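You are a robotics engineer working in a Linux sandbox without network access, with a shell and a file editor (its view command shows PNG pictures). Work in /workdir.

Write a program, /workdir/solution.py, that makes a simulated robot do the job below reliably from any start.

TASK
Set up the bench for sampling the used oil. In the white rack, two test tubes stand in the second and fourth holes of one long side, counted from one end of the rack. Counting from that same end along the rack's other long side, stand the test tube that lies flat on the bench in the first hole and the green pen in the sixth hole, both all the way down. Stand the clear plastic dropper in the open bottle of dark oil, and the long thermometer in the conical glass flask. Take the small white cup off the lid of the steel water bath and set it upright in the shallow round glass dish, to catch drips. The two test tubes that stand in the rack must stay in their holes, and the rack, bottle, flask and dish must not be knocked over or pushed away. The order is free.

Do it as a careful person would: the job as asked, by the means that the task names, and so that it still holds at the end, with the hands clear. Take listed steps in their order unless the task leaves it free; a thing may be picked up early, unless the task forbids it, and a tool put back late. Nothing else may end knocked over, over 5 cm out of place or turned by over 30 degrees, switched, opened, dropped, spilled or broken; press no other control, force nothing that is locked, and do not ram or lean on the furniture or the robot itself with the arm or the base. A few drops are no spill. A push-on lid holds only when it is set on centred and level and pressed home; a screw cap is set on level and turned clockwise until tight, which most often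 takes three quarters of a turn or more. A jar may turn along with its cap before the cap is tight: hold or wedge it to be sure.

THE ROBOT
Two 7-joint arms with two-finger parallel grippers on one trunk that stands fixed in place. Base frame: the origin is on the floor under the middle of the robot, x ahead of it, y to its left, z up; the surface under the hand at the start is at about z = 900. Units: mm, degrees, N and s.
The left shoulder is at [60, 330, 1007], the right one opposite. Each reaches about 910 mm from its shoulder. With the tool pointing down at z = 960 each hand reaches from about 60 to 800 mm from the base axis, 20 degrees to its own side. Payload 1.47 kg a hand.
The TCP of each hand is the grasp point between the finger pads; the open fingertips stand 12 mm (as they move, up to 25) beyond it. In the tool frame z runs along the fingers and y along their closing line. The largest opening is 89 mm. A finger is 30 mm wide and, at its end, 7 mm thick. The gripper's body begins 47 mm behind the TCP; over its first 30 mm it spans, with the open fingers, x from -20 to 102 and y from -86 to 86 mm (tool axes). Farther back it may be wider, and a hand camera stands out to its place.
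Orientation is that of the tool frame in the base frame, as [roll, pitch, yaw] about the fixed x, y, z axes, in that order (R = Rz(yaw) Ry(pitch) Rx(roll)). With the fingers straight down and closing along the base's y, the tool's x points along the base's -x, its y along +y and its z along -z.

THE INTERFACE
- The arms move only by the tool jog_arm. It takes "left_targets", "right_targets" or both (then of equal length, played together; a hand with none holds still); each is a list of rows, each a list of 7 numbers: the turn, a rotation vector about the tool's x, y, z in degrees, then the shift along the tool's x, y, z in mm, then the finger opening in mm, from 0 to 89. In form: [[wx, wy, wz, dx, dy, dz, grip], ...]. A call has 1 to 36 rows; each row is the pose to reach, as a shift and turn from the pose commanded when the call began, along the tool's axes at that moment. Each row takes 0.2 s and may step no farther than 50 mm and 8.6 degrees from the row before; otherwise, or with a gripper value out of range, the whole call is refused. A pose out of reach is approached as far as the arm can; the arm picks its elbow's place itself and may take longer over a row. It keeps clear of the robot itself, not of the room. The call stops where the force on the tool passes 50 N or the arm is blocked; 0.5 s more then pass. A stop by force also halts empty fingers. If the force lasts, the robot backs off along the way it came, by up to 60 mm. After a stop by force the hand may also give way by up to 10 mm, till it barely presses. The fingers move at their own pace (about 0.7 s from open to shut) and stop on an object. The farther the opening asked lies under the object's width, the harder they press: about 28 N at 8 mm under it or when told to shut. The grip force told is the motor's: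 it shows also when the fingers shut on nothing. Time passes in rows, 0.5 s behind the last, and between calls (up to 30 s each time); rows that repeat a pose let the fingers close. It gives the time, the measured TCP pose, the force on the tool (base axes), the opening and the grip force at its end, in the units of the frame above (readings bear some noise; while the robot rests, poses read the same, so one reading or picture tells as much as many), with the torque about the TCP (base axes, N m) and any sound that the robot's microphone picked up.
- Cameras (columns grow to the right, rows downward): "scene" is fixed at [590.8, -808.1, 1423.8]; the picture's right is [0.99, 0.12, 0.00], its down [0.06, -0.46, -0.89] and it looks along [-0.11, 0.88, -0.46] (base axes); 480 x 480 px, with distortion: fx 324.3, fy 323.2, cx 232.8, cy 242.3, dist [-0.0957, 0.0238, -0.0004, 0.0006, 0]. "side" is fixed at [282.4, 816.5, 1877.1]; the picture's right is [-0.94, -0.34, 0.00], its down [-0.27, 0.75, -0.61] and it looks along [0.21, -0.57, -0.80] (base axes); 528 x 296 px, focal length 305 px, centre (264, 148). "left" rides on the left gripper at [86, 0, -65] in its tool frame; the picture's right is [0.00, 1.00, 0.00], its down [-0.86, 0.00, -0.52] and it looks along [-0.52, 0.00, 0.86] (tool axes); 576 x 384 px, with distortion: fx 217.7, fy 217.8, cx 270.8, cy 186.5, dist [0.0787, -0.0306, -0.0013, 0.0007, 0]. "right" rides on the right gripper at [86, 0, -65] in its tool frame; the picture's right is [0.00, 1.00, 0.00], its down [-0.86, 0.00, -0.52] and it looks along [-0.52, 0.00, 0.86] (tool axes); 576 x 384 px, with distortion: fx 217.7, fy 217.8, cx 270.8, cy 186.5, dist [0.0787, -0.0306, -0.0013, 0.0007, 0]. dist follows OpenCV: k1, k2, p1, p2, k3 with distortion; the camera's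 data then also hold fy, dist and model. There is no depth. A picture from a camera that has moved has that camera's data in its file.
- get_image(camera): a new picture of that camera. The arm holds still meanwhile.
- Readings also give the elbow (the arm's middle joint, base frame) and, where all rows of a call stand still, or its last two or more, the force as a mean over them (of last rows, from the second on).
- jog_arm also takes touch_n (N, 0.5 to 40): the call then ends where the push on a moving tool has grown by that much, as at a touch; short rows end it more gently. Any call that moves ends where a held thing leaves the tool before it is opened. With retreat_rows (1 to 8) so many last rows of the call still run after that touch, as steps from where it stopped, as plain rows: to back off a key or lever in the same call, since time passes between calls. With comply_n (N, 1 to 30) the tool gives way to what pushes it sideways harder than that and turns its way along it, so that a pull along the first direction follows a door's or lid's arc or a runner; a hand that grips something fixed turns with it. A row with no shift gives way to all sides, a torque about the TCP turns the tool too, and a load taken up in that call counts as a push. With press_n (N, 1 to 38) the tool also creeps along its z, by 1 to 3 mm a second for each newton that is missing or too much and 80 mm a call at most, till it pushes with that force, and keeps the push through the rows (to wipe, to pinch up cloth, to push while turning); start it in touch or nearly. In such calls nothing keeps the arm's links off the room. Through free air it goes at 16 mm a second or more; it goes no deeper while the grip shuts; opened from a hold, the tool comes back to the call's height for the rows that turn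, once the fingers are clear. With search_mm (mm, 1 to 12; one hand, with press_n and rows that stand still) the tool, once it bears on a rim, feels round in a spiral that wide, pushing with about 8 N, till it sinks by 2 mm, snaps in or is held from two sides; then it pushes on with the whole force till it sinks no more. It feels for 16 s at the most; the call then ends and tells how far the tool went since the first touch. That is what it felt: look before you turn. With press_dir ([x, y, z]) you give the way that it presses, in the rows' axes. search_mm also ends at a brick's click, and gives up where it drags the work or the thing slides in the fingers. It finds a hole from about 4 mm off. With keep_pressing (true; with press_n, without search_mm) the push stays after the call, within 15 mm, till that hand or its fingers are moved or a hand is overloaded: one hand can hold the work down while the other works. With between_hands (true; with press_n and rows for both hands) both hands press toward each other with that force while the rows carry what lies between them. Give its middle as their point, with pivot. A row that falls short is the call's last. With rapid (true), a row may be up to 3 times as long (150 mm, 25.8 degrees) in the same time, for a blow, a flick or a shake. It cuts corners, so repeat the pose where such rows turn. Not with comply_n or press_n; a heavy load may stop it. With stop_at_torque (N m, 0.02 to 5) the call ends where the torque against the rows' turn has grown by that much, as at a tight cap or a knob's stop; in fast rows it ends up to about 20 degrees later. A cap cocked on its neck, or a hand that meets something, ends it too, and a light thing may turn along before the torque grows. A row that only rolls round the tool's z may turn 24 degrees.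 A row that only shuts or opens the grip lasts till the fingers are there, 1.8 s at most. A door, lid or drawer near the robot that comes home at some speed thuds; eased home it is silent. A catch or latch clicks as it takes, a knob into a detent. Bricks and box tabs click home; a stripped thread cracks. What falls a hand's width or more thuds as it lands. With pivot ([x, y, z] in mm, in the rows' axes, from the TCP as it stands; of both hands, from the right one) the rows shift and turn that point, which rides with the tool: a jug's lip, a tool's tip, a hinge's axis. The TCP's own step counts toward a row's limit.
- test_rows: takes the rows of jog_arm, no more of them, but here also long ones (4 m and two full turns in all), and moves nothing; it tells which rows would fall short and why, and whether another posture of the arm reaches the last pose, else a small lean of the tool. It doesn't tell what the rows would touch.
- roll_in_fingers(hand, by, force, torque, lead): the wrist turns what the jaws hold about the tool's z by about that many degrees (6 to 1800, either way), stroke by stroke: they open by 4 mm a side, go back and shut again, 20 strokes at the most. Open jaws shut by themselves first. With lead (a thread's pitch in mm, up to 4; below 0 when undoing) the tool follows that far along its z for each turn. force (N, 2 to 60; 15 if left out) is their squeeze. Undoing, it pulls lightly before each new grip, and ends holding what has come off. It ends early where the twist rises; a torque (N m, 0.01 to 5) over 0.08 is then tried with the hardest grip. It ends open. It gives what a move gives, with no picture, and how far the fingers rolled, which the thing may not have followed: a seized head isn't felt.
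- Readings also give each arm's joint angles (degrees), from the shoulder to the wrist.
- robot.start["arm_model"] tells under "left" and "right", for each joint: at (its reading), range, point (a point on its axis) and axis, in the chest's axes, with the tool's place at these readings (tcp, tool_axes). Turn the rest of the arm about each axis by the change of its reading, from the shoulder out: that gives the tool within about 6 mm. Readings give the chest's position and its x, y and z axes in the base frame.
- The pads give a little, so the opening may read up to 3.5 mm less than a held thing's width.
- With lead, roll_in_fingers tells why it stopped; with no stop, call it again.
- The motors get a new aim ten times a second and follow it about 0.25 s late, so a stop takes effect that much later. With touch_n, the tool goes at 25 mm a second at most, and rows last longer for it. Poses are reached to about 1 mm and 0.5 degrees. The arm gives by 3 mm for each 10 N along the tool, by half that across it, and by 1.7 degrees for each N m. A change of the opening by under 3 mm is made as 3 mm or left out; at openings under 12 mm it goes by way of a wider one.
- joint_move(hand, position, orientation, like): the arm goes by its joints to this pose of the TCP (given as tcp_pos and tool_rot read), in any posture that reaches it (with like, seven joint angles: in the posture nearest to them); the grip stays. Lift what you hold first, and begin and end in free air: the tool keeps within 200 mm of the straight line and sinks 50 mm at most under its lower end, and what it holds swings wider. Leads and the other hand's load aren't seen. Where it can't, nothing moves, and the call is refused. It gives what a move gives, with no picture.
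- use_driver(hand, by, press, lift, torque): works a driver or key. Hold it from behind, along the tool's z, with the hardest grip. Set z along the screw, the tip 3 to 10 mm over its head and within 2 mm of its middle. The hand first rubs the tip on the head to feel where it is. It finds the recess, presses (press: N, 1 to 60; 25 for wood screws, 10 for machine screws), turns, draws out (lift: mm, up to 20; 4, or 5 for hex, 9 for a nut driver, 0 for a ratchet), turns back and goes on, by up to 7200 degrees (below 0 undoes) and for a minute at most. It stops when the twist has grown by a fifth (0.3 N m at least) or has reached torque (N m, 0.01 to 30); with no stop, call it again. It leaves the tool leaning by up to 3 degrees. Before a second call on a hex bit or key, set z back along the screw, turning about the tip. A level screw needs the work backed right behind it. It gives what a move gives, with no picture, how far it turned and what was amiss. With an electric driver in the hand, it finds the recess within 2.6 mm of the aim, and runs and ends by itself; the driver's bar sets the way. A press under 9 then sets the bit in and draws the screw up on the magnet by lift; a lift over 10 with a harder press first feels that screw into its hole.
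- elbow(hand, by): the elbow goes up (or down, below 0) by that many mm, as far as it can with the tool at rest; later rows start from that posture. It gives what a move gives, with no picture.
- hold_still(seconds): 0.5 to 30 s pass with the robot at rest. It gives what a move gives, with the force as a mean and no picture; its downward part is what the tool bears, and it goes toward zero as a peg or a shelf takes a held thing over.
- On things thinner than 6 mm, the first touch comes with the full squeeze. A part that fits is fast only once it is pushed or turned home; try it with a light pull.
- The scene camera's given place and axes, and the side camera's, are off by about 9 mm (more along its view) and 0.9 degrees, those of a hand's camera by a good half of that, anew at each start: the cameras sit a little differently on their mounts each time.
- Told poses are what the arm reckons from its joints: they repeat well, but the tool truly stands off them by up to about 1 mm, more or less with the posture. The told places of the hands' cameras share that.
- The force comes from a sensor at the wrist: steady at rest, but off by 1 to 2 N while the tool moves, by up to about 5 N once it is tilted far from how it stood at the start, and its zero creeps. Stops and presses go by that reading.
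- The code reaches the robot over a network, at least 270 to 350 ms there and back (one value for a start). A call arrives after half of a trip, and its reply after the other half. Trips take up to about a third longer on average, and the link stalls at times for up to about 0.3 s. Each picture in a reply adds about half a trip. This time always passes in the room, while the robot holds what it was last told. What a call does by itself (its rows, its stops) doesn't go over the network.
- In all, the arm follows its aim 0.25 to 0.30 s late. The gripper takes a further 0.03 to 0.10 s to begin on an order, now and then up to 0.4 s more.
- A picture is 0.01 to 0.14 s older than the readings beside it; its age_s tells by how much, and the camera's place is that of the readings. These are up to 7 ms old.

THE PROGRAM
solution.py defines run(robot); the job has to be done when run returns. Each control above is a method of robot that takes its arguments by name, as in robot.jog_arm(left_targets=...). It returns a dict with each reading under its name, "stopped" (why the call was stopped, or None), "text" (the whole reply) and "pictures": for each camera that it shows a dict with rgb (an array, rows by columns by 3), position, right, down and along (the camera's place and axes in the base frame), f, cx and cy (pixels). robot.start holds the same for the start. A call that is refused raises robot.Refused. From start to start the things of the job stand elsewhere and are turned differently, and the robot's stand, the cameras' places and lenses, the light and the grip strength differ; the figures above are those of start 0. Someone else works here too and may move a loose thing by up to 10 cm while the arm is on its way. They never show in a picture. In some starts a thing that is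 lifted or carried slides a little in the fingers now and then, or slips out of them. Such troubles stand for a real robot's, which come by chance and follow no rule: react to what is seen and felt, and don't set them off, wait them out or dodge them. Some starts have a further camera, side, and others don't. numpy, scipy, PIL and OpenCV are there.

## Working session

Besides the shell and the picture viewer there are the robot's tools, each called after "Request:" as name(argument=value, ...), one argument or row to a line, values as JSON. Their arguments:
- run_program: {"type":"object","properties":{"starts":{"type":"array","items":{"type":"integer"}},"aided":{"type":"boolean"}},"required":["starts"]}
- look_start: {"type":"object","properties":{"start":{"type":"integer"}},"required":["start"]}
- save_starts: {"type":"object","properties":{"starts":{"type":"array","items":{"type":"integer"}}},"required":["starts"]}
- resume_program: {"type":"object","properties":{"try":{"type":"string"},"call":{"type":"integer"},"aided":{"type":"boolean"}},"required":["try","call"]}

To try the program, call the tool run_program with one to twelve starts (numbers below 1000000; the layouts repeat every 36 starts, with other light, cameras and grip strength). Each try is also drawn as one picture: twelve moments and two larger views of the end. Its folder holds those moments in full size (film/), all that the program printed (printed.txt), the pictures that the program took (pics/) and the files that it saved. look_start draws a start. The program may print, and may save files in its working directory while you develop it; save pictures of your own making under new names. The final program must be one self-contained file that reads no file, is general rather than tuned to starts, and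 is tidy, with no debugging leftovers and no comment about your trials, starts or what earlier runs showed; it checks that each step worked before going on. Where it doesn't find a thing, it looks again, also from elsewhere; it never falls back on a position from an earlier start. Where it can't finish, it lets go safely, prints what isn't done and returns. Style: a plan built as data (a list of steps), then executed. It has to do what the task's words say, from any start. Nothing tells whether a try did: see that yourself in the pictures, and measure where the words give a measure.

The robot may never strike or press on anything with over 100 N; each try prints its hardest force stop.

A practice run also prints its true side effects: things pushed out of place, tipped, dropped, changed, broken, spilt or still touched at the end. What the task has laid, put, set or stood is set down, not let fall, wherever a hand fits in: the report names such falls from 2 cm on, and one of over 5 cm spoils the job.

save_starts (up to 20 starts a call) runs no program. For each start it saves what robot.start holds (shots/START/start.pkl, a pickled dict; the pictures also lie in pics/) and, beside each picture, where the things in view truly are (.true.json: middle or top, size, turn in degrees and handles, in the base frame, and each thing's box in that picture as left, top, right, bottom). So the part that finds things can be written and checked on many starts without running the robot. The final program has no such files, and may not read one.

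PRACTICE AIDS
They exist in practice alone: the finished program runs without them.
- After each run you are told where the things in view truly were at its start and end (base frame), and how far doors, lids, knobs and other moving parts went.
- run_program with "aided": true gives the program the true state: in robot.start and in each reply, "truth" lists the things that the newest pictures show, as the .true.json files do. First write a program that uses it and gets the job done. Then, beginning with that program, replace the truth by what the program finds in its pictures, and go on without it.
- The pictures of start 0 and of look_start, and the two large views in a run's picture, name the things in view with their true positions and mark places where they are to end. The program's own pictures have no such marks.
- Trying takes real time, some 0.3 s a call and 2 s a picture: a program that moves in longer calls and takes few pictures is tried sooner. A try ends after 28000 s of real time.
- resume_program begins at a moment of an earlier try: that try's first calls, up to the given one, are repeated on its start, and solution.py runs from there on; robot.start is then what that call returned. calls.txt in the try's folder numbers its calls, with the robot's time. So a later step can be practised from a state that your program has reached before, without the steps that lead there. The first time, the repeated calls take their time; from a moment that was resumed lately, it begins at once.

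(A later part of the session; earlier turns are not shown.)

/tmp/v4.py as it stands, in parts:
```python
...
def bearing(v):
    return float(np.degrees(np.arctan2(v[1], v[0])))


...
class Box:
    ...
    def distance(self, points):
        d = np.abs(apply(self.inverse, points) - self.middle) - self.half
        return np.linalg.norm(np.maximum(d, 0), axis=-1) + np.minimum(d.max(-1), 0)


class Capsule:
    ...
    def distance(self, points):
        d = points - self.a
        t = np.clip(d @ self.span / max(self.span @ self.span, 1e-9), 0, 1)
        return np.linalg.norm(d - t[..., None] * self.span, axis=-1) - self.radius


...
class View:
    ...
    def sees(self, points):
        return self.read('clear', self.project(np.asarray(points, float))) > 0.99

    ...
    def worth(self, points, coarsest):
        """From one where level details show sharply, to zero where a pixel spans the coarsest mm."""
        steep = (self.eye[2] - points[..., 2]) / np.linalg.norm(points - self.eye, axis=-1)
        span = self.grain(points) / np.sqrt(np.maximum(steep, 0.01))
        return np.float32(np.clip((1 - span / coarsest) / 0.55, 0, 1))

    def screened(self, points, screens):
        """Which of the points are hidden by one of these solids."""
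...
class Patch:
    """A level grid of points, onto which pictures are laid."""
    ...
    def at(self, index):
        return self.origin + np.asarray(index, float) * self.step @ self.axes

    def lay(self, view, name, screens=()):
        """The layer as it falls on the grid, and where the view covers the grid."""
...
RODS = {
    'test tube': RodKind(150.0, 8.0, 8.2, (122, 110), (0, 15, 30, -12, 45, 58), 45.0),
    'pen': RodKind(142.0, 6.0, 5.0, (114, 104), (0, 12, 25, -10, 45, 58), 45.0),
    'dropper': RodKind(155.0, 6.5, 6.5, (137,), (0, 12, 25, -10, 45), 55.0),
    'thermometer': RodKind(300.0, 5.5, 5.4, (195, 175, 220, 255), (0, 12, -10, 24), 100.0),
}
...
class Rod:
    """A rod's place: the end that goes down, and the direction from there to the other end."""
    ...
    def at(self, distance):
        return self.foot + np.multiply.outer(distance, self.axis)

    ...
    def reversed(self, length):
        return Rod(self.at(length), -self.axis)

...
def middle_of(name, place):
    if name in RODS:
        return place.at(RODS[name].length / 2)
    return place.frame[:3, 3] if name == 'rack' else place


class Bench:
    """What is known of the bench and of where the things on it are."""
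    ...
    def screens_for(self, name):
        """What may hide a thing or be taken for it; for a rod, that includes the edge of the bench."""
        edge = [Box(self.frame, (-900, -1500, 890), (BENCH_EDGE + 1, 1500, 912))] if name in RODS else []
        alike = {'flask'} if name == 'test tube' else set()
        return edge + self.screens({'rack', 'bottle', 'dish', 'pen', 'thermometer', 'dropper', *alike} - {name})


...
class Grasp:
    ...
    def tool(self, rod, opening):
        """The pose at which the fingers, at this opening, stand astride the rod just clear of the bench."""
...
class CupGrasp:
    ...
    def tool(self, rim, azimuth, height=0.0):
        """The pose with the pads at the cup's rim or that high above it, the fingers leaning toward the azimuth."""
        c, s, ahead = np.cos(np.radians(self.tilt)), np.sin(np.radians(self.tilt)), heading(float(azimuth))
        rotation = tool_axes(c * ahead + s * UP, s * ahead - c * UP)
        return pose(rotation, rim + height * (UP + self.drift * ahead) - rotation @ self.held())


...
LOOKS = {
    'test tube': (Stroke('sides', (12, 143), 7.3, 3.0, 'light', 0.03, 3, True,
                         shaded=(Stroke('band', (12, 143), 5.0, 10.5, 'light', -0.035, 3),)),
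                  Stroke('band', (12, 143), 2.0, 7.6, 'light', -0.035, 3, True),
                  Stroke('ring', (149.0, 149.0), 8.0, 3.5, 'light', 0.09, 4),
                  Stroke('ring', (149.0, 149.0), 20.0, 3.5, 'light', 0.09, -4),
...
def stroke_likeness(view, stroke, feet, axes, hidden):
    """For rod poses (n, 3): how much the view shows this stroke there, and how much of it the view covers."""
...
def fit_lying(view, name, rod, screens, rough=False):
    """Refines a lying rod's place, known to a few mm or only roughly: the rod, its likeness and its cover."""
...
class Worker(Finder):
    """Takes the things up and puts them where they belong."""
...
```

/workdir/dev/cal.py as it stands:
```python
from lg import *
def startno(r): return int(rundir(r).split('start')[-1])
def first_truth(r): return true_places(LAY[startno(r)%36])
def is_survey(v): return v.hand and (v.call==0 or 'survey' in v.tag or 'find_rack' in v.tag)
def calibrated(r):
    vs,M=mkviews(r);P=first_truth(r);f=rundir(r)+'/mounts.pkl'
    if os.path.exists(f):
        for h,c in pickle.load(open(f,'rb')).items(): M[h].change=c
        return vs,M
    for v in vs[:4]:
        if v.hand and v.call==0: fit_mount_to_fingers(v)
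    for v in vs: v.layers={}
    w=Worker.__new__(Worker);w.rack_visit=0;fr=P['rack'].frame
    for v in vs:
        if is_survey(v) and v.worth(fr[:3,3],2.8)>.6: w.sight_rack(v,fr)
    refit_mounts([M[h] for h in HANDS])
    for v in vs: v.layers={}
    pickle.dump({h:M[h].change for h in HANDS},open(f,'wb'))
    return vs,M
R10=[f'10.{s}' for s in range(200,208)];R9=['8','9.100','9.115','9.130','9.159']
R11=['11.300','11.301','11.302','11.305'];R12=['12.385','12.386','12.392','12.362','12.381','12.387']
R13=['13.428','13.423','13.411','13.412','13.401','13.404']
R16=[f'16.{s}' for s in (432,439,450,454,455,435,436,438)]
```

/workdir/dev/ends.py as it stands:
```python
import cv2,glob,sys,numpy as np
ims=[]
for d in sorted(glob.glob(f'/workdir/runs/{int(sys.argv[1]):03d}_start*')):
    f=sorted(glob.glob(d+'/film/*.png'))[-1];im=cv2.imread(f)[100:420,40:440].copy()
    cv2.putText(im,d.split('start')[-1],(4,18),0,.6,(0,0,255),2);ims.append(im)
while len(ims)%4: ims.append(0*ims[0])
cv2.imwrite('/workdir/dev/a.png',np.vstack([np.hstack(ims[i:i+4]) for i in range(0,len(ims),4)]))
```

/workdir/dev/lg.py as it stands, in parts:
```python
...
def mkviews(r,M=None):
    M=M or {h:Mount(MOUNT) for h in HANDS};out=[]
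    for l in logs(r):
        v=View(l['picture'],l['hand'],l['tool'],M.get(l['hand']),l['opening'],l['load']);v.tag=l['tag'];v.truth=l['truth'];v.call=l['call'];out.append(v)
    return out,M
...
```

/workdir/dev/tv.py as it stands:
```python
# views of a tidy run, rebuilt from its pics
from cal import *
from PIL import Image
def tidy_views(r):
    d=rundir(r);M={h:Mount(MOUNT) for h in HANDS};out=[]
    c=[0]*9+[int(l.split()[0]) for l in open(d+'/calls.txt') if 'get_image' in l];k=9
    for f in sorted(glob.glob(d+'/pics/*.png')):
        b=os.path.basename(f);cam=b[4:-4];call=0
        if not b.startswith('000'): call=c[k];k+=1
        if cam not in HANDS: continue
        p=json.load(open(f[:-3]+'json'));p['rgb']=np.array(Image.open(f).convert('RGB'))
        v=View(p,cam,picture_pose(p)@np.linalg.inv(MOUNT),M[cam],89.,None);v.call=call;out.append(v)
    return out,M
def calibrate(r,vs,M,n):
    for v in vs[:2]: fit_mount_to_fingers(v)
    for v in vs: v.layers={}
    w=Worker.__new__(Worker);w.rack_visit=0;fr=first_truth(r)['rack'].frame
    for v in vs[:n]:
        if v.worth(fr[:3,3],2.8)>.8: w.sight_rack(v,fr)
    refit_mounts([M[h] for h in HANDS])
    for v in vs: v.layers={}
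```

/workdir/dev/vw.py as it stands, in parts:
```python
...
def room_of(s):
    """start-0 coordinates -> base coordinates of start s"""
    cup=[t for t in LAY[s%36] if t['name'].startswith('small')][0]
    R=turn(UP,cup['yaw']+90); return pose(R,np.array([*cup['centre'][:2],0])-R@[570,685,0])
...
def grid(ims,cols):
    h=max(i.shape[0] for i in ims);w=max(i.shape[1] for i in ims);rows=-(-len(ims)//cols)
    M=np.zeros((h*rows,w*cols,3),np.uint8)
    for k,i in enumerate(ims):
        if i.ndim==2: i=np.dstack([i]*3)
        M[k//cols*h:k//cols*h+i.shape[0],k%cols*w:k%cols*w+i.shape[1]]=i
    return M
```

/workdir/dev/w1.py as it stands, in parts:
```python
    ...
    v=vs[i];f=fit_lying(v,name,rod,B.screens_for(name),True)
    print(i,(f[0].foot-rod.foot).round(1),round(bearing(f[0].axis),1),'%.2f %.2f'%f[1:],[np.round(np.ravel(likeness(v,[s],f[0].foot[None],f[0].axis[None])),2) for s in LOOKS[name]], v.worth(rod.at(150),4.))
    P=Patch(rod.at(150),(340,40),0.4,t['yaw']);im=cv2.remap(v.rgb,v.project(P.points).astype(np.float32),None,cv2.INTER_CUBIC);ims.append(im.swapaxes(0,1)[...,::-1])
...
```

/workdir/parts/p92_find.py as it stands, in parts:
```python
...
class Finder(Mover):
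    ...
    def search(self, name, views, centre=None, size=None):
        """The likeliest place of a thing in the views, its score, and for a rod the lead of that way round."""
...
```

```bash
cd /workdir/dev; cat ../runs/029_*/printed.txt; grep -c hold_still ../runs/029_*/calls.txt | tr '\n' ' '; python ends.py 29; cat pv.py; grep -n "get_image\|hold_still" ../runs/029_start540/calls.txt | cut -d' ' -f1,2,4 | cut -d: -f2 | sed 's/get_image//' | tr '\n' '|'
```

```text
../runs/029_start520/calls.txt:0 ../runs/029_start527/calls.txt:0 ../runs/029_start528/calls.txt:0 ../runs/029_start530/calls.txt:0 ../runs/029_start532/calls.txt:0 ../runs/029_start533/calls.txt:0 ../runs/029_start535/calls.txt:0 ../runs/029_start537/calls.txt:0 ../runs/029_start538/calls.txt:0 ../runs/029_start539/calls.txt:0 ../runs/029_start540/calls.txt:1 ../runs/029_start541/calls.txt:0 import cv2,glob,sys,os,numpy as np
# pv.py "[(run,start,from,to),...]" cols scale
ims=[]
for r,s,a,b in eval(sys.argv[1]):
    for f in sorted(glob.glob(f'/workdir/runs/{r:03d}_start{s}/pics/*.png')):
        n=int(os.path.basename(f)[:3])
        if a<=n<=b and ('left' in f or 'right' in f):
            im=cv2.resize(cv2.imread(f),None,fx=float(sys.argv[3]),fy=float(sys.argv[3]),interpolation=cv2.INTER_AREA);cv2.putText(im,f'{s} {os.path.basename(f)[:5]}',(3,14),0,.5,(0,0,255),1);ims.append(im)
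c=int(sys.argv[2])
while len(ims)%c: ims.append(0*ims[0])
cv2.imwrite('/workdir/dev/a.png',np.vstack([np.hstack(ims[i:i+c]) for i in range(0,len(ims),c)]))
10 17.3 |13 21.0 |18 27.8 |23 35.5 |33 52.3 |37 58.0 |40 62.5 |43 66.6 |46 70.9 |49 74.8 |53 80.3 |61 93.6 |67 105.0 |73 113.8 |83 128.5 |86 133.3 |96 157.7 |100 193.6 |104 199.6 |118 236.9 |120 240.4 |124 246.3 |129 253.6 |136 279.3 |149 303.7 |151 307.3 |161 322.6 |166 329.4 |189 373.0 hold_still|206 401.2 |211 407.8 |217 420.3 |222 427.8 |226 433.4 |237 454.3 |243 473.2 |245 476.0 |257 494.6 |262 501.2 |271 520.7 |274 524.8 |284 541.7 |290 556.3 |292 558.9 |301 573.4 |309 586.5 |319 610.0 |324 618.5 |326 621.1 |335 636.8 |340 645.7 |349 668.0 |357 681.7 |361 688.6 |363 690.3 |373 708.2 |376 711.6 |383 724.9 |390 735.3 |394 743.8 |396 746.6 |406 764.9 |410 770.7 |422 800.8 |
```

View /workdir/dev/a.png

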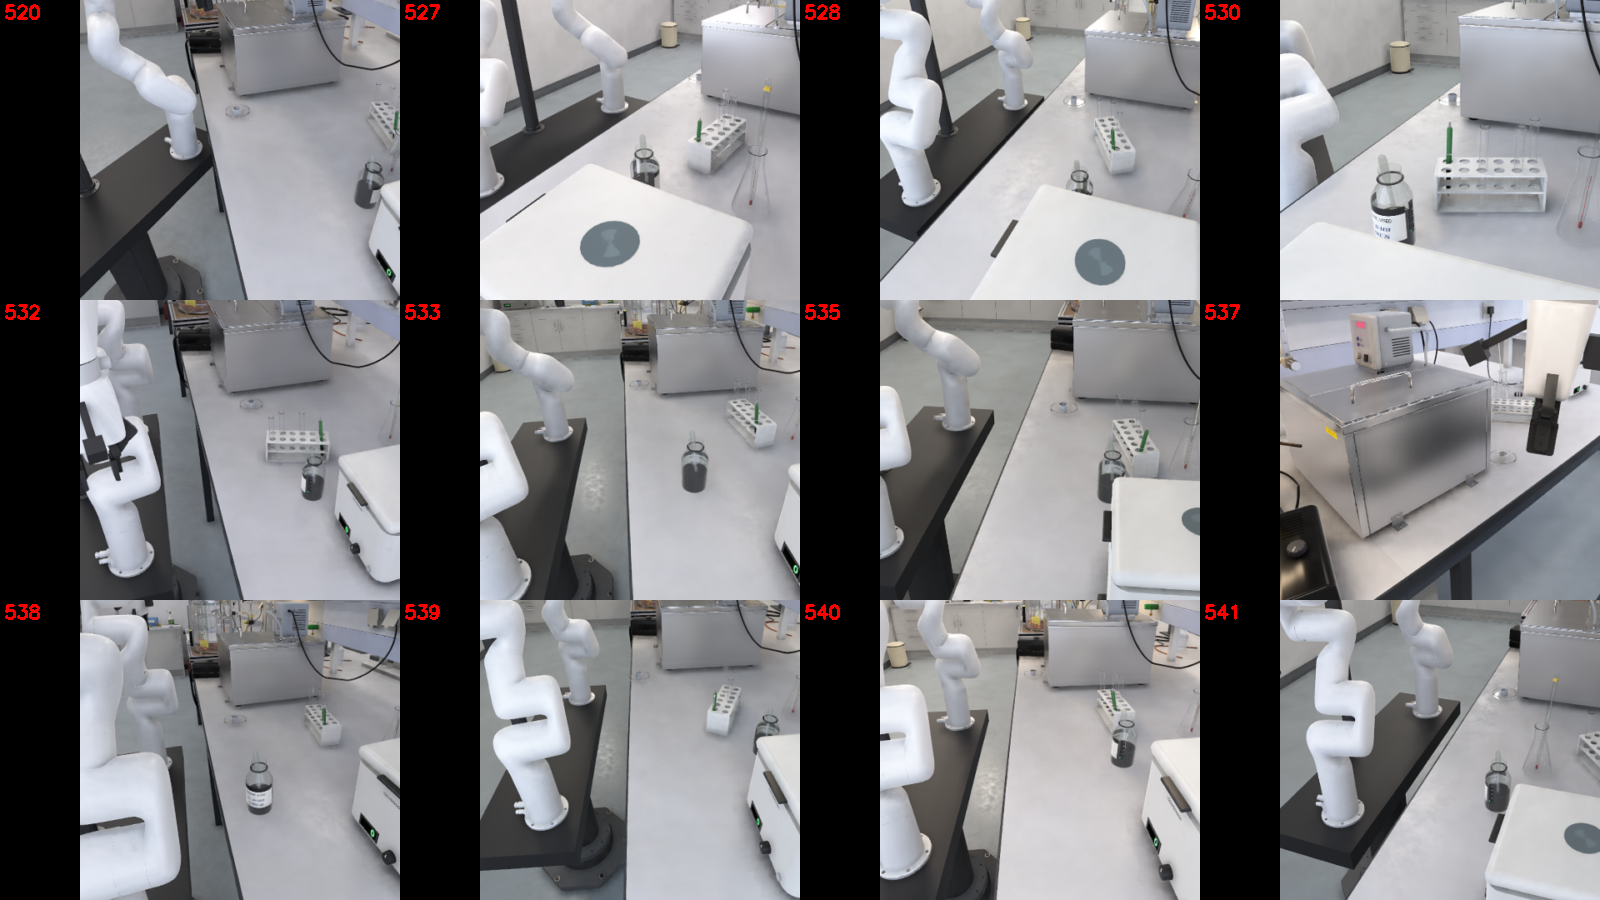

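```bash
cd /workdir/dev; sed -n 160,192p ../runs/029_start540/calls.txt | cut -d' ' -f1,2,4 | tr '\n' '|'; ls ../runs/029_start537/pics/*.png | wc -l;  python pv.py "[(29,540,25,36),(29,537,34,39)]" 4 .7; ls ../runs/029_start537/film
```

```text
160 322.3 joint_move|161 322.6 get_image|162 324.8 joint_move|163 326.2 joint_move|164 327.7 joint_move|165 329.1 joint_move|166 329.4 get_image|167 331.4 jog_arm|168 334.3 jog_arm|169 336.3 jog_arm|170 337.4 jog_arm|171 340.3 jog_arm|172 341.6 jog_arm|173 342.8 jog_arm|174 345.8 jog_arm|175 347.0 jog_arm|176 348.3 jog_arm|177 351.2 jog_arm|178 352.5 jog_arm|179 353.9 jog_arm|180 356.9 jog_arm|181 358.1 jog_arm|182 359.5 jog_arm|183 362.4 jog_arm|184 363.7 jog_arm|185 365.3 jog_arm|186 368.3 jog_arm|187 369.6 jog_arm|188 371.2 jog_arm|189 373.0 hold_still|190 375.2 joint_move|191 376.9 joint_move|192 378.6 joint_move|51
00_0s.png
01_23s.png
02_45s.png
03_63s.png
04_87s.png
05_145s.png
06_181s.png
07_235s.png
08_296s.png
09_350s.png
10_433s.png
11_524s.png
```

View /workdir/dev/a.png

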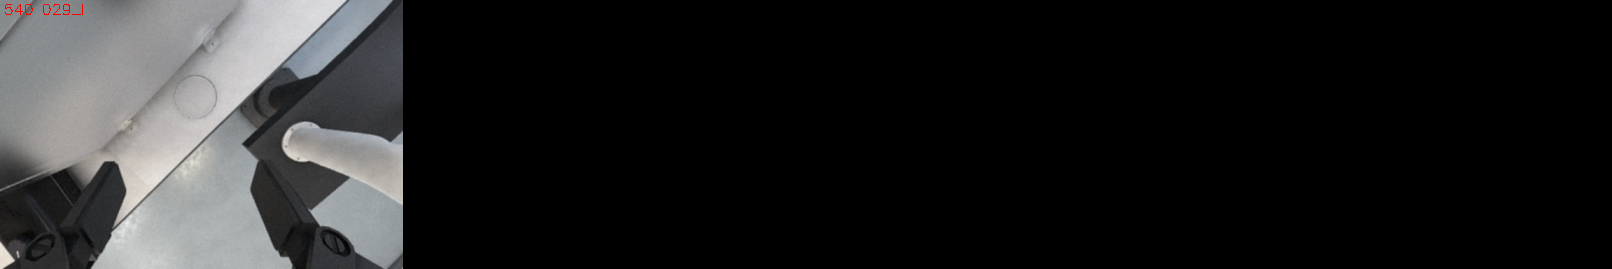

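```bash
cd /workdir/dev; for s in 540 537; do ls ../runs/029_start$s/pics/*.png | xargs -n1 basename | sed 's/.png//; s/_right/r/; s/_left/l/' | tr '\n' ' '; echo; done; python - <<'E'
from tv import *
for r,a,b in (('29.540',145,240),):
    vs,M=tidy_views(r);ims=[]
    for v in vs:
        if a<=v.call<=b:
            im=cv2.resize(np.ascontiguousarray(v.rgb[...,::-1]),None,fx=.9,fy=.9);cv2.putText(im,f'{r} {v.call}',(3,14),0,.5,(0,0,255),1);ims.append(im)
cv2.imwrite('a.png',grid(ims[:9],3))
E
```

```text
000l 000r 000_scene 000_side 013l 016l 022l 029l 042r 047r 050r 054r 058r 061r 066r 076r 084r 091r 103l 107l 119r 124r 128r 144l 147l 151l 157l 165l 180r 182r 193r 198r 242r 247r 254r 259r 263r 275l 282l 284l 297l 302l 312l 315l 325r 332r 334r 343r 352r 362r 368r 370r 379r 384r 394r 403l 407l 409l 419l 422l 430l 437r 441r 443r 454r 458r 471r 
000l 000r 000_scene 000_side 014l 017l 021l 028l 031l 040r 045r 048r 052r 056r 062r 067r 084l 087l 091l 094l 110r 112r 122r 128r 140r 144r 148r 155r 157r 167r 174r 189r 193r 199r 201r 211r 217r 233r 242l 244l 250l 252l 262l 268l 277l 289r 296r 298r 308r 313r 326r 
```

View /workdir/dev/a.png

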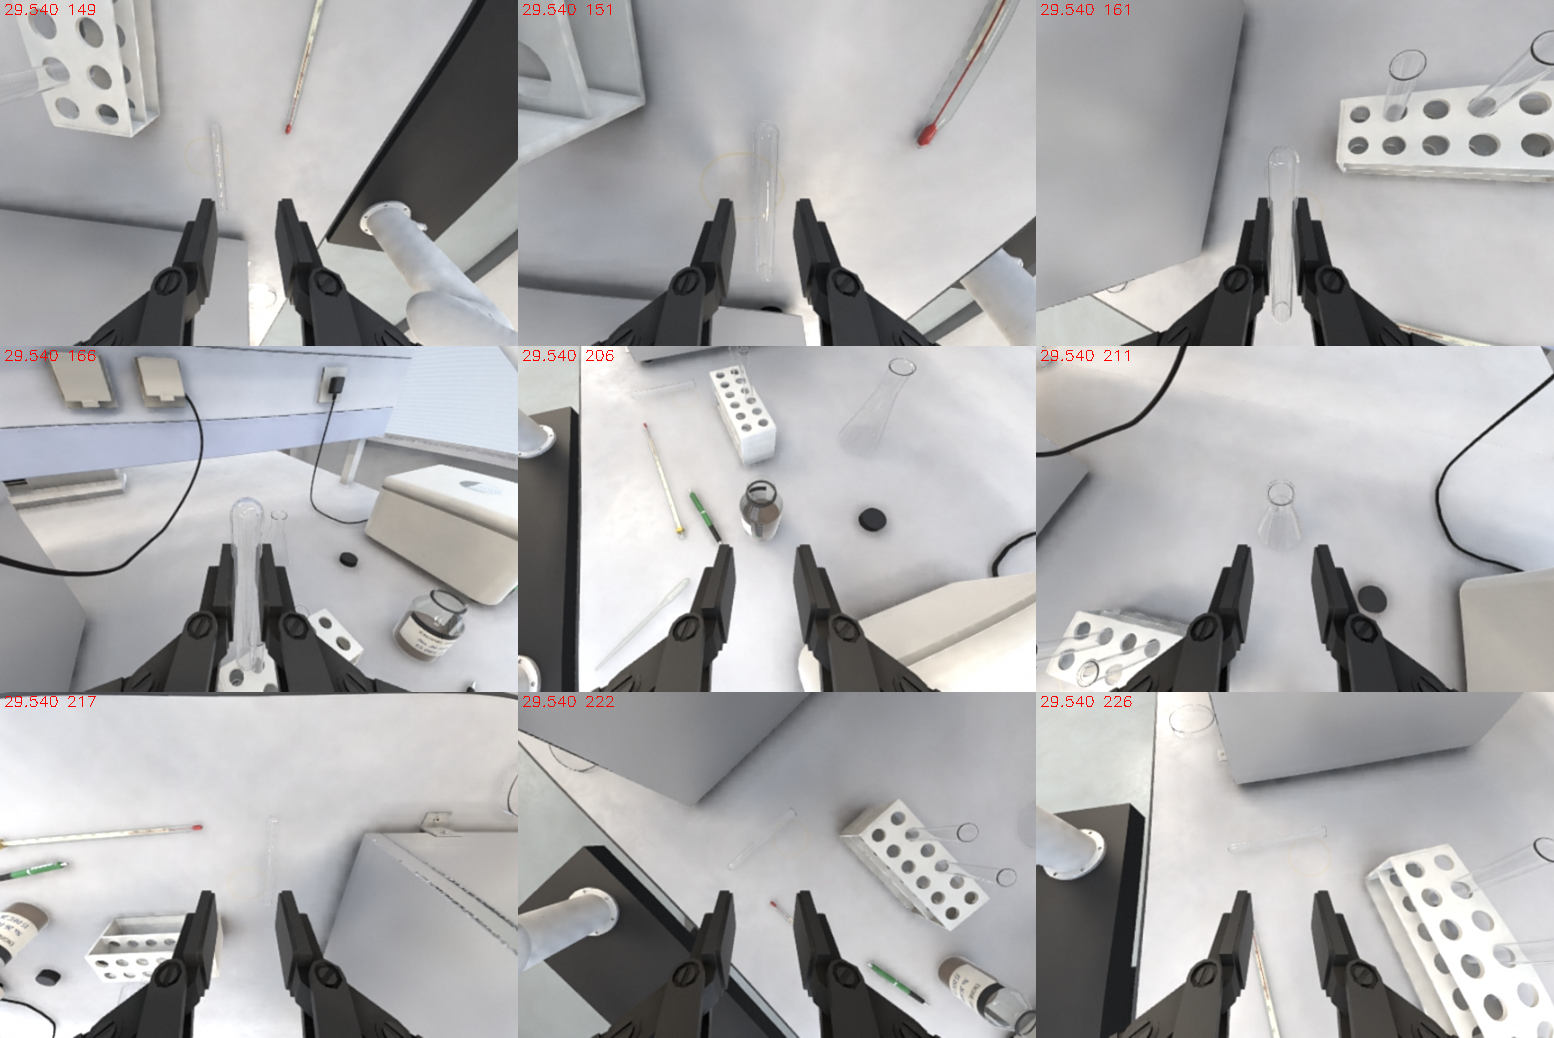

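```bash
cd /workdir/dev; cat ../parts/p83_rods.py; python pv.py "[(29,537,211,233),(29,537,326,326)]" 4 .7
```

```text
# ---------------------------------------------------------------- finding rods

@dataclass(frozen=True)
class Stroke:
    """A line in a rod's look: a 'band' on its axis, its two 'sides', a 'ring' round it, or a 'cap' over an end."""
    shape: str
    span: tuple         # from and to, in mm from the foot
    radius: float
    beside: float       # how far to each side of the line the ground is sampled
    layer: str
    contrast: float     # by how much the line is typically lower than that, in this layer
    weight: float       # below 0: the line must not be there
    wide: bool = False  # whether it serves to look for the rod over a wide area
    shaded: tuple = ()  # strokes that show in its stead where the bench lies in shade


LOOKS = {
    'test tube': (Stroke('sides', (12, 143), 7.3, 3.0, 'light', 0.03, 3, True,
                         shaded=(Stroke('band', (12, 143), 5.0, 10.5, 'light', -0.035, 3),)),
                  Stroke('band', (12, 143), 2.0, 7.6, 'light', -0.035, 3, True),
                  Stroke('ring', (149.0, 149.0), 8.0, 3.5, 'light', 0.09, 4),
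                  Stroke('ring', (149.0, 149.0), 20.0, 3.5, 'light', 0.09, -4),
                  Stroke('cap', (9, 2), 7.0, 3.0, 'light', 0.04, 0.7),
                  Stroke('ring', (1.0, 1.0), 8.0, 3.5, 'light', 0.12, -2),
                  Stroke('band', (-18, -4), 2.0, 7.6, 'light', -0.035, -1),
                  Stroke('band', (156, 170), 2.0, 7.6, 'light', -0.035, -1)),
    'dropper': (Stroke('band', (30, 148), 1.0, 10.0, 'green', -0.016, 4, True),
                Stroke('band', (6, 32), 0.5, 5.0, 'light', 0.04, 1),
                Stroke('band', (45, 105), 2.8, 7.0, 'light', 0.04, 1.5),
                Stroke('sides', (117, 145), 5.3, 3.5, 'light', 0.04, 2),
                Stroke('cap', (148, 154), 5.0, 3.5, 'light', 0.05, 1),
                Stroke('band', (-18, -3), 0.5, 5.0, 'light', 0.05, -0.7),
                Stroke('band', (160, 176), 1.0, 10.0, 'green', -0.016, -1)),
    'pen': (Stroke('band', (55, 130), 2.0, 9.0, 'green', -0.25, 3, True),
            Stroke('band', (21, 51), 2.5, 8.0, 'light', 0.9, 2),
            Stroke('band', (22, 48), 1.0, 9.0, 'green', -0.2, -1),
            Stroke('band', (-4, 14), 0.0, 9.0, 'light', 0.9, -1),
            Stroke('band', (138, 152), 0.0, 9.0, 'green', -0.25, -1)),
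    'thermometer': (Stroke('band', (110, 268), 1.5, 10.0, 'green', -0.014, 3, True),
                    Stroke('sides', (25, 268), 4.5, 3.0, 'light', 0.06, 2, True),
                    Stroke('band', (4, 14), 1.0, 8.0, 'green', 0.15, 2.5),
                    Stroke('band', (275, 284), 3.0, 11.0, 'warm', -0.3, 3.5)),
}
PIECE = 5  # so many neighbouring points of a stroke are averaged against the picture's grain


@lru_cache(maxsize=None)
def probes(stroke):
    """A stroke's points: how far along the rod, and offsets and directions as (across, toward the eye, lengthwise).

    The first half of them lie on one side of the rod, the second half on the other."""
    start, end = stroke.span
    along_rod = np.full(PIECE, start)
    if stroke.shape == 'ring':
        angles = np.linspace(-64.0, 64.0, PIECE)
        outward, tangents = heading(angles), heading(angles + 90)
    elif stroke.shape == 'cap':
        angles = np.linspace(20.0, 84.0, PIECE)
        outward, tangents = (heading(a)[:, [0, 2, 1]] * [1, 1, np.sign(end - start)] for a in (angles, angles + 90))
    else:
        along_rod = np.linspace(start, end, PIECE * (1 + int((end - start) / 24)))
        outward, tangents = heading(0.0 * along_rod), np.tile(UP, (len(along_rod), 1))
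    return np.tile(along_rod, 2), *(np.concatenate([v, v * [-1, 1, 1]]) for v in (stroke.radius * outward, tangents))


def stroke_likeness(view, stroke, feet, axes, hidden):
    """For rod poses (n, 3): how much the view shows this stroke there, and how much of it the view covers."""
    along_rod, offsets, tangents = probes(stroke)
    points = feet[:, None] + along_rod[:, None] * axes[:, None]
    sight = unit(view.eye - points)
    across = unit(np.cross(axes[:, None], sight))
    lengthwise = np.cross(sight, across) if stroke.shape == 'cap' else axes[:, None]
    basis = (across, np.cross(across, axes[:, None]), lengthwise)
    middle = points + sum(offsets[:, k, None] * basis[k] for k in range(3))
    aside = stroke.beside * unit(np.cross(sum(tangents[:, k, None] * basis[k] for k in range(3)), sight))
    ground = points if stroke.shape == 'band' else middle
    pixels = view.project(np.stack([middle, ground + aside, ground - aside]))
    seen = (view.read('clear', pixels) > 0.99).all(0) & (True if hidden is None else ~hidden(points))
    pieces = (len(feet), 2, -1, PIECE)
    values = (view.read(stroke.layer, pixels) * seen).reshape(3, *pieces).mean(-1)
    share = seen.reshape(pieces).mean(-1)
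    halves = (np.maximum(ridge(*values / (share + 1e-6), stroke.contrast), -0.5) * share).mean(2)
    return 0.5 * (halves.min(1) + halves.mean(1)), seen.mean(1)


def likeness(view, strokes, feet, axes, hidden=None):
    """For rod poses (n, 3): how much the view shows these strokes there, and how much of them it covers."""
    total = cover = 0.0
    for stroke in strokes:
        value, seen = stroke_likeness(view, stroke, feet, axes, hidden)
        for other in stroke.shaded:
            value = np.maximum(value, stroke_likeness(view, other, feet, axes, hidden)[0])
        total = total + stroke.weight * (value if stroke.weight > 0 else np.maximum(value, 0))
        cover = cover + max(stroke.weight, 0) * seen
    whole = sum(max(stroke.weight, 0) for stroke in strokes)
    return total / whole, cover / whole


def fit_lying(view, name, rod, screens, rough=False):
    """Refines a lying rod's place, known to a few mm or only roughly: the rod, its likeness and its cover."""
    half = RODS[name].length / 2
    middle, direction = rod.at(half), bearing(rod.axis)
    marks = np.arange(-3 * half - 20, 3 * half + 20, 4.0)
    screened = view.screened(rod.at(half + marks), screens)

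    def hidden(points):
        return np.interp((points - rod.at(half)) @ rod.axis, marks, screened) > 0.5

    look, body = LOOKS[name], [stroke for stroke in LOOKS[name] if stroke.wide]
    sliding, fine, tilt = np.arange(-0.7 * half, 0.7 * half, 1.5), np.arange(-1.0, 1.1, 0.5), 75 / half
    if rough:
        stages = [(body, [0], np.arange(-6.0, 6.1, 1.5), tilt * np.arange(-4.5, 4.6, 1.5)),
                  (body, sliding[::4], [0], [0]), (body, [0], 2 * fine, 2 * tilt * fine),
                  (look, sliding, [0], [0]), (look, 2 * fine, 2 * fine, [0])]
    else:
        stages = [(look, np.arange(-12.0, 12.1), np.arange(-5.0, 5.1), 3 * tilt * fine)]
    stages += [(look, [0], fine, 1.2 * tilt * fine), (look, fine, fine, [0])]
    for strokes, *steps in stages:
        ahead, aside, turned = np.array(list(product(*steps)), float).T
        middles = middle + ahead[:, None] * heading(direction) + aside[:, None] * heading(direction + 90)
        axes = heading(direction + turned)
        score, cover = likeness(view, strokes, middles - half * axes, axes, hidden)
        change = np.abs(ahead) + np.abs(aside) + np.abs(turned)
        best = np.argmax(score / (cover + 0.3) - (2e-4 if rough else 2e-3) * change)
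        middle, direction = middles[best], direction + turned[best]
    return lying(name, middle, direction), float(score[best]), float(cover[best])


def weigh_rod(views, name, rod, screens):
    """What the best views make of a rod that may lie either way round: the rod, its score and its lead."""
    points = rod.at(np.linspace(0, RODS[name].length, 9))
    worths = [view.worth(points, 4.0).mean() * (view.sees(points) & ~view.screened(points, screens)).mean() ** 2
              for view in views]
    order = [k for k in np.argsort(worths)[::-1][:5] if worths[k] > max(0.5 * max(worths), 0.1)]
    readings = [(0.0, rod)]
    for way in (rod, rod.reversed(RODS[name].length)) if order else ():
        fits = [fit_lying(views[k], name, way, screens, True) for k in order]
        weights = [worths[k] ** 2 for k in order]
        score = np.dot(weights, [fit[1] for fit in fits]) / (np.dot(weights, [fit[2] for fit in fits]) + 0.1)
        readings.append((float(score), fits[np.argmax([w * fit[1] for w, fit in zip(weights, fits)])][0]))
    readings.sort(key=lambda reading: -reading[0])
    return readings[0][1], readings[0][0], readings[0][0] - readings[min(1, len(order))][0]


def line_maps(patch, view, strokes, directions, screens, allowed):
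    """For each direction, how much each place looks like a piece of the rod; and how much the view counts there."""
    cover = patch.lay(view, 'light', screens)[1] * allowed
    worth = np.float32(cv2.erode(cover, np.ones((5, 5))) * view.worth(patch.points, 3.6))
    maps = np.zeros((len(directions), *patch.shape), np.float32)
    x, y, width, height = cv2.boundingRect(np.uint8(worth > 0.2))
    window = np.s_[y:y + height, x:x + width]
    for stroke in strokes if min(width, height) > 10 else ():
        image = patch.lay(view, stroke.layer)[0][window]
        image = blur(image, 0.7) if stroke.shape == 'band' else image
        for k, direction in enumerate(directions):
            smooth, aside = patch.mean_along(image, 24.0 * heading(direction)), heading(direction + 90)
            line = np.maximum(ridge(smooth, patch.ahead(smooth, stroke.beside * aside),
                                    patch.ahead(smooth, -stroke.beside * aside), 0.6 * stroke.contrast), -0.1)
            if stroke.shape == 'sides':
                line = cv2.dilate(line, cv2.getStructuringElement(cv2.MORPH_CROSS, (3, 3)))
                line = np.minimum(patch.ahead(line, stroke.radius * aside), patch.ahead(line, -stroke.radius * aside))
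            maps[k][window] += line * worth[window] / len(strokes)
    for k, direction in enumerate(directions if min(width, height) > 10 else ()):
        maps[k][window] = cv2.dilate(patch.mean_along(maps[k][window], 60.0 * heading(direction)), np.ones((3, 3)))
    return maps, worth


def search_rod(views, name, centre, size, yaw, screens, allowed):
    """The likeliest lying rod within a patch about the centre: the rod, its score, and the lead of that way round."""
    kind, strokes = RODS[name], [stroke for stroke in LOOKS[name] if stroke.wide]
    patch = Patch(np.r_[centre[:2], BENCH_Z + kind.height], size, 2.0, yaw)
    directions, free = np.arange(0.0, 180.0, 5.0), np.float32(allowed(patch.points))
    total, weight = np.zeros((len(directions), *patch.shape), np.float32), 0.15
    for view in views:
        maps, worth = line_maps(patch, view, strokes, directions, screens, free)
        total += maps * worth
        weight = weight + worth ** 2
    length = strokes[0].span[1] - strokes[0].span[0]
    score = np.array([patch.mean_along(m / weight, (length - 40) * heading(d)) for m, d in zip(total, directions)])
    best, found = score.max(0) * free, []
    for _ in range(4):
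        i, j = np.unravel_index(best.argmax(), best.shape)
        rod = lying(name, patch.at((i, j)), directions[score[:, i, j].argmax()])
        best[Capsule(rod.foot, rod.at(kind.length), 16.0).distance(patch.points) < 0] = -1
        rod, value, lead = weigh_rod(views, name, rod, screens)
        room_for_it = min(allowed(rod.at(np.linspace(0, kind.length, 12))).mean() / 0.7, 1.0)
        found.append((rod, value * room_for_it, lead))
    return max(found, key=lambda f: f[1])


def standing_likeness(view, name, into, mouth, floor):
    """How much the view shows the rod standing in this mouth, whichever way it leans."""
    play = {'rack': (4.0, 5.0), 'bottle': (9.0, 24.0), 'flask': (10.0, 34.0)}[into]  # at the mouth and at the floor
    ways = np.concatenate([share * circle(count)[0] for share, count in ((0, 1), (0.35, 10), (0.7, 20), (1.0, 32))])
    shifts = np.array([[x, y, 0] for x in (-2.5, 0, 2.5) for y in (-2.5, 0, 2.5)])
    feet = (np.r_[mouth[:2], floor] - play[1] * ways + shifts[:, None]).reshape(-1, 3)
    axes = np.tile(unit(sum(play) * ways + (mouth[2] - floor) * UP), (len(shifts), 1))
    score, cover = likeness(view, LOOKS[name], feet, axes, lambda points: points[..., 2] < mouth[2] + 2)
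    return float((score / (cover + 0.1)).max())
```

View /workdir/dev/a.png

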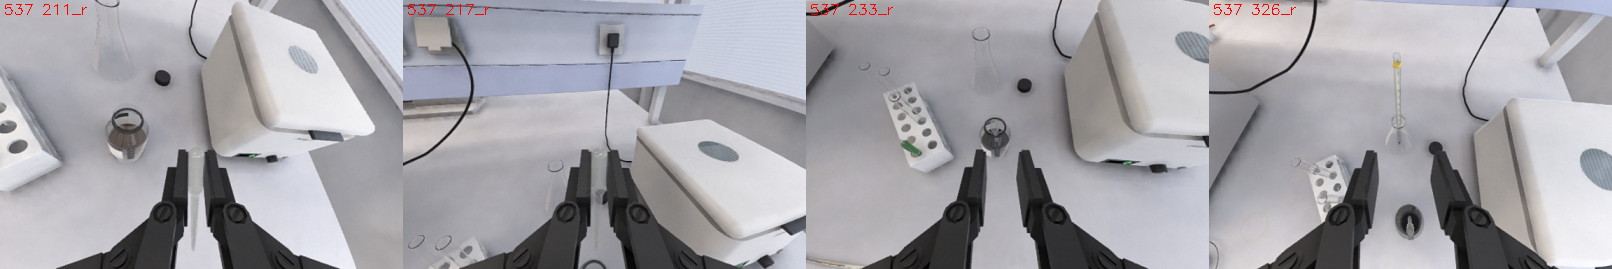

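```bash
cd /workdir/dev; cat > k5.py <<'E'
from tv import *
r='29.540';vs,M=tidy_views(r);calibrate(r,vs,M,18);T=first_truth(r);name='test tube'
B=Bench(room_of(startno(r)));B.places.update({k:T[k] for k in T if k not in(name,'cup')});w=Worker.__new__(Worker);w.bench=B
rod=T[name];sc=B.screens_for(name);ims=[]
for v in vs:
    if v.call in(149,151): v.opening=36.;v.layers={}
    pts=rod.at(np.linspace(0,150,9));wo=v.worth(pts,4.).mean()*(v.sees(pts)&~v.screened(pts,sc)).mean()**2
    if v.call<=151 and wo>.3:
        a=fit_lying(v,name,rod,sc,True);b=fit_lying(v,name,rod.reversed(150),sc,True)
        e=lambda f:'%.2f/%.2f e%.0f'%(f[1],f[2],(middle_of(name,f[0])-rod.at(75))@rod.axis)
        st=lambda f:' '.join('%.1f'%stroke_likeness(v,s,f[0].foot[None],f[0].axis[None],None)[0][0] for s in LOOKS[name])
        print(v.call,v.hand[0],'w%.2f'%wo,'true',e(a),'[',st(a),'] rev',e(b),'[',st(b),'] eye along %.0f'%((v.eye-rod.at(75))@rod.axis))
        P=Patch(rod.at(75),(220,50),.4,bearing(rod.axis));g=P.lay(v,'grey')[0].T;m=np.median(g)
        im=cv2.cvtColor(np.uint8(np.clip(128+(g-m)*5,0,255)),cv2.COLOR_GRAY2BGR);cv2.putText(im,str(v.call),(3,14),0,.5,(0,0,255),1);ims.append(im)
cv2.imwrite('a.png',grid(ims,3))
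for c in (86,96,100,104,118,120,124,129,136):
    p,s,l=w.search(name,[v for v in vs if v.call<=c]);print(c,'%.2f %.2f'%(s,l),round(p.axis@rod.axis,2),(middle_of(name,p)-rod.at(75)).round())
E
python k5.py
```

```text
0 l w0.55 true 0.33/1.00 e0 [ 0.3 0.6 0.1 -0.1 0.4 0.0 -0.1 -0.5 ] rev 0.30/1.00 e3 [ 0.3 0.6 0.1 -0.0 0.5 0.0 -0.5 -0.1 ] eye along 2
10 l w0.88 true 0.45/1.00 e-1 [ 0.6 0.5 0.3 -0.0 0.5 0.0 -0.4 -0.4 ] rev 0.36/1.00 e12 [ 0.5 0.5 0.2 -0.1 -0.2 -0.2 -0.5 -0.1 ] eye along -126
18 l w0.89 true 0.57/1.00 e-0 [ 0.6 0.7 0.5 -0.3 0.7 0.0 -0.4 -0.5 ] rev 0.41/1.00 e7 [ 0.6 0.7 0.1 0.0 0.3 -0.1 -0.5 -0.5 ] eye along -58
73 r w0.78 true 0.59/1.00 e-3 [ 0.8 1.0 0.2 -0.1 0.5 -0.1 -0.3 -0.3 ] rev 0.57/1.00 e9 [ 0.8 1.0 0.2 -0.1 -0.2 -0.1 -0.4 -0.3 ] eye along -234
86 l w0.99 true 0.60/1.00 e-1 [ 0.6 0.8 0.5 -0.2 0.5 -0.0 -0.5 -0.1 ] rev 0.44/1.00 e3 [ 0.6 0.8 0.1 -0.0 0.5 -0.2 0.0 -0.4 ] eye along -63
118 l w0.79 true 0.50/0.93 e4 [ 0.9 0.8 0.1 -0.2 0.0 0.0 0.0 -0.4 ] rev 0.42/0.57 e-9 [ 0.8 0.7 0.0 0.0 0.1 0.0 -0.3 0.0 ] eye along -104
120 l w1.00 true 0.12/0.92 e-30 [ 0.1 0.1 0.1 -0.1 0.0 0.0 0.0 -0.1 ] rev 0.20/1.00 e57 [ -0.1 0.2 0.3 -0.2 1.0 -0.5 -0.5 -0.1 ] eye along -108
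124 l w1.00 true 0.54/1.00 e-1 [ 0.7 0.8 0.2 -0.2 0.5 -0.1 -0.1 -0.5 ] rev 0.51/1.00 e5 [ 0.7 0.8 0.1 -0.1 0.8 -0.1 -0.5 -0.2 ] eye along -4
129 l w1.00 true 0.61/1.00 e-0 [ 0.8 0.8 0.3 -0.1 0.8 -0.1 -0.4 -0.5 ] rev 0.47/1.00 e4 [ 0.8 0.8 0.1 -0.0 0.4 -0.1 -0.5 -0.5 ] eye along -73
136 l w0.79 true 0.50/0.92 e-2 [ 0.8 0.8 0.1 -0.1 0.0 0.0 0.0 -0.5 ] rev 0.43/0.55 e-11 [ 0.7 0.8 0.0 0.0 0.2 -0.1 0.1 0.0 ] eye along -104
149 r w1.00 true 0.47/0.70 e-1 [ 0.7 0.7 0.1 -0.0 0.6 -0.1 -0.3 0.0 ] rev 0.45/0.82 e17 [ 0.6 0.6 0.3 -0.1 -0.2 -0.0 0.0 0.0 ] eye along -154
151 r w1.00 true 0.19/1.00 e-1 [ 0.1 0.5 -0.1 -0.4 0.4 -0.0 -0.5 0.0 ] rev 0.20/1.00 e19 [ 0.1 0.4 0.3 -0.1 -0.5 -0.3 -0.3 -0.5 ] eye along -111
86 0.52 0.11 1.0 [-0. -1.  0.]
96 0.52 0.11 1.0 [-0. -1.  0.]
100 0.52 0.11 1.0 [-0. -1.  0.]
104 0.52 0.11 1.0 [-0. -1.  0.]
118 0.54 0.08 1.0 [-0. -1.  0.]
120 0.49 0.12 1.0 [ 0. -1.  0.]
124 0.44 0.08 1.0 [-0. -1.  0.]
129 0.53 0.13 1.0 [-1. -0.  0.]
136 0.53 0.13 1.0 [-1. -0.  0.]
```

View /workdir/dev/a.png

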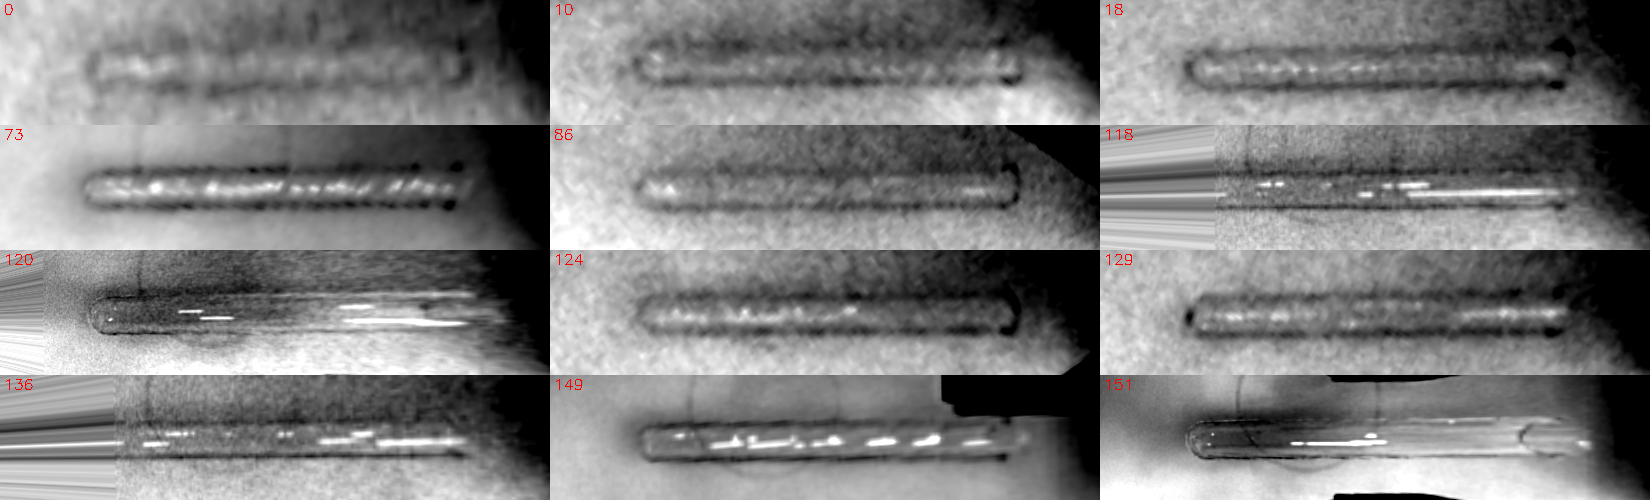

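```bash
cd /workdir/dev; cat lg.py | head -40; cat > k6.py <<'E'
# seen_lying: flips, old against new
from cal import *
runs=[f'{int(d[-12:-9])}.{d[-3:]}' for d in sorted(glob.glob('/workdir/runs/0[12]*_start???')) if os.path.exists(d+'/views.pkl') and os.path.exists(d+'/mounts.pkl') and int(d[-12:-9])>=14]
rng=np.random.default_rng(0);out=[]
for r in runs[int(sys.argv[1])::2]:
    try: vs,M=calibrated(r)
    except Exception as e: continue
    T=first_truth(r);B=Bench(room_of(startno(r)));B.places.update({k:T[k] for k in T if k!='cup'});seen=set()
    for v in vs:
        if 'come_over' in v.tag and v.tag.endswith('come_over') :
            tcp=v.tool[:3,3];name=min(RODS,key=lambda n:Capsule(T[n].foot,T[n].at(RODS[n].length),1).distance(np.r_[tcp[:2],905]))
            rod=T[name];sc=B.screens_for(name)
            for rev in (0,1):
                start=rod.reversed(RODS[name].length) if rev else rod
                start=Rod(start.foot+rng.normal(0,1.5)*start.axis,start.axis)
                f=[fit_lying(v,name,start,sc),fit_lying(v,name,start,sc,True),fit_lying(v,name,start.reversed(RODS[name].length),sc,True)]
                out.append((r,v.call,name,rev,tcp[2],[(x[1],x[2],(middle_of(name,x[0])-middle_of(name,rod))@rod.axis,np.linalg.norm(middle_of(name,x[0])-middle_of(name,rod))) for x in f]))
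    pickle.dump(out,open(f'/tmp/fl{sys.argv[1]}.pkl','wb'))
print(len(runs),len(out))
E
export OMP_NUM_THREADS=1; (timeout 570 python k6.py 0 > o1.txt 2>&1 & timeout 570 python k6.py 1 > o2.txt 2>&1; wait); tail -3 o1.txt o2.txt
```

```text
from truthy import *
def rundir(r):
    a,_,b=str(r).partition('.');return sorted(glob.glob(f'/workdir/runs/{int(a):03d}_start{b or "*"}'))[0]
def calls(r): return pickle.load(open(rundir(r)+'/calls.pkl','rb'))
def logs(r): return pickle.load(open(rundir(r)+'/views.pkl','rb'))
def mkviews(r,M=None):
    M=M or {h:Mount(MOUNT) for h in HANDS};out=[]
    for l in logs(r):
        v=View(l['picture'],l['hand'],l['tool'],M.get(l['hand']),l['opening'],l['load']);v.tag=l['tag'];v.truth=l['truth'];v.call=l['call'];out.append(v)
    return out,M
def sheet(vs,idx,cols=3,k=1,out='a.png'):
    ims=[]
    for i in idx:
        im=big(vs[i],k);cv2.putText(im,f"{i} {vs[i].hand} {vs[i].tag[-30:]}",(3,14),0,.45,(0,0,255));ims.append(im)
    cv2.imwrite(out,grid(ims,cols))
def inhand(r):
    """pose of the things near a hand, in its tool frame, call by call"""
    for i,(n,k,rd,T,dt) in enumerate(calls(r)):
        if 'time' not in rd or not T or n=='get_image': continue
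        for h in HANDS:
            if rd[h+'_finger_force']<5: continue
            I=np.linalg.inv(tool_of(rd,h))
            for t in T:
                nm=NAMES.get(t['name'],t['name'])
                if nm in RODS:
                    rod=true_rod(nm,t).moved(I);s=-(rod.foot-[0,0,20])@rod.axis
                    if np.linalg.norm(rod.at(np.clip(s,0,RODS[nm].length))-[0,0,20])<25: yield i+1,n,h,nm,rod,rd
                elif nm=='cup' and np.linalg.norm(apply(I,t['centre']))<50: yield i+1,n,h,nm,Rod(apply(I,t['centre']),np.array([0,0,t['tilt']])),rd
if __name__=='__main__':
    if sys.argv[1]=='hand':
        for i,n,h,nm,rod,rd in inhand(sys.argv[2]): print(i,n[:3],h[0],nm[:4],rod.foot.round(),round(np.degrees(np.arctan2(rod.axis[2],rod.axis[0]))) if nm!='cup' else rod.axis[2],rd[h+'_gripper_width'],rd[h+'_finger_force'])
    if sys.argv[1]=='list':
        print([(i,l['hand'],l['tag'].split()[-2:]) for i,l in enumerate(logs(sys.argv[2]))])
    if sys.argv[1]=='show': sheet(mkviews(sys.argv[2])[0],eval(sys.argv[3]),int(sys.argv[4]),float(sys.argv[5]))tail: option used in invalid context -- 3
```

```bash
cd /workdir/dev; cat o1.txt o2.txt | tail -n 8; python - <<'E'
from cal import *
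vs,M=mkviews('21.471');print([v.tag for v in vs if 'come_over' in v.tag][:3])
E
```

```text
46 490
46 476
['carry_out attempt stand take_rod come_over', 'carry_out attempt stand take_rod come_over', 'carry_out attempt stand take_rod come_over']
```

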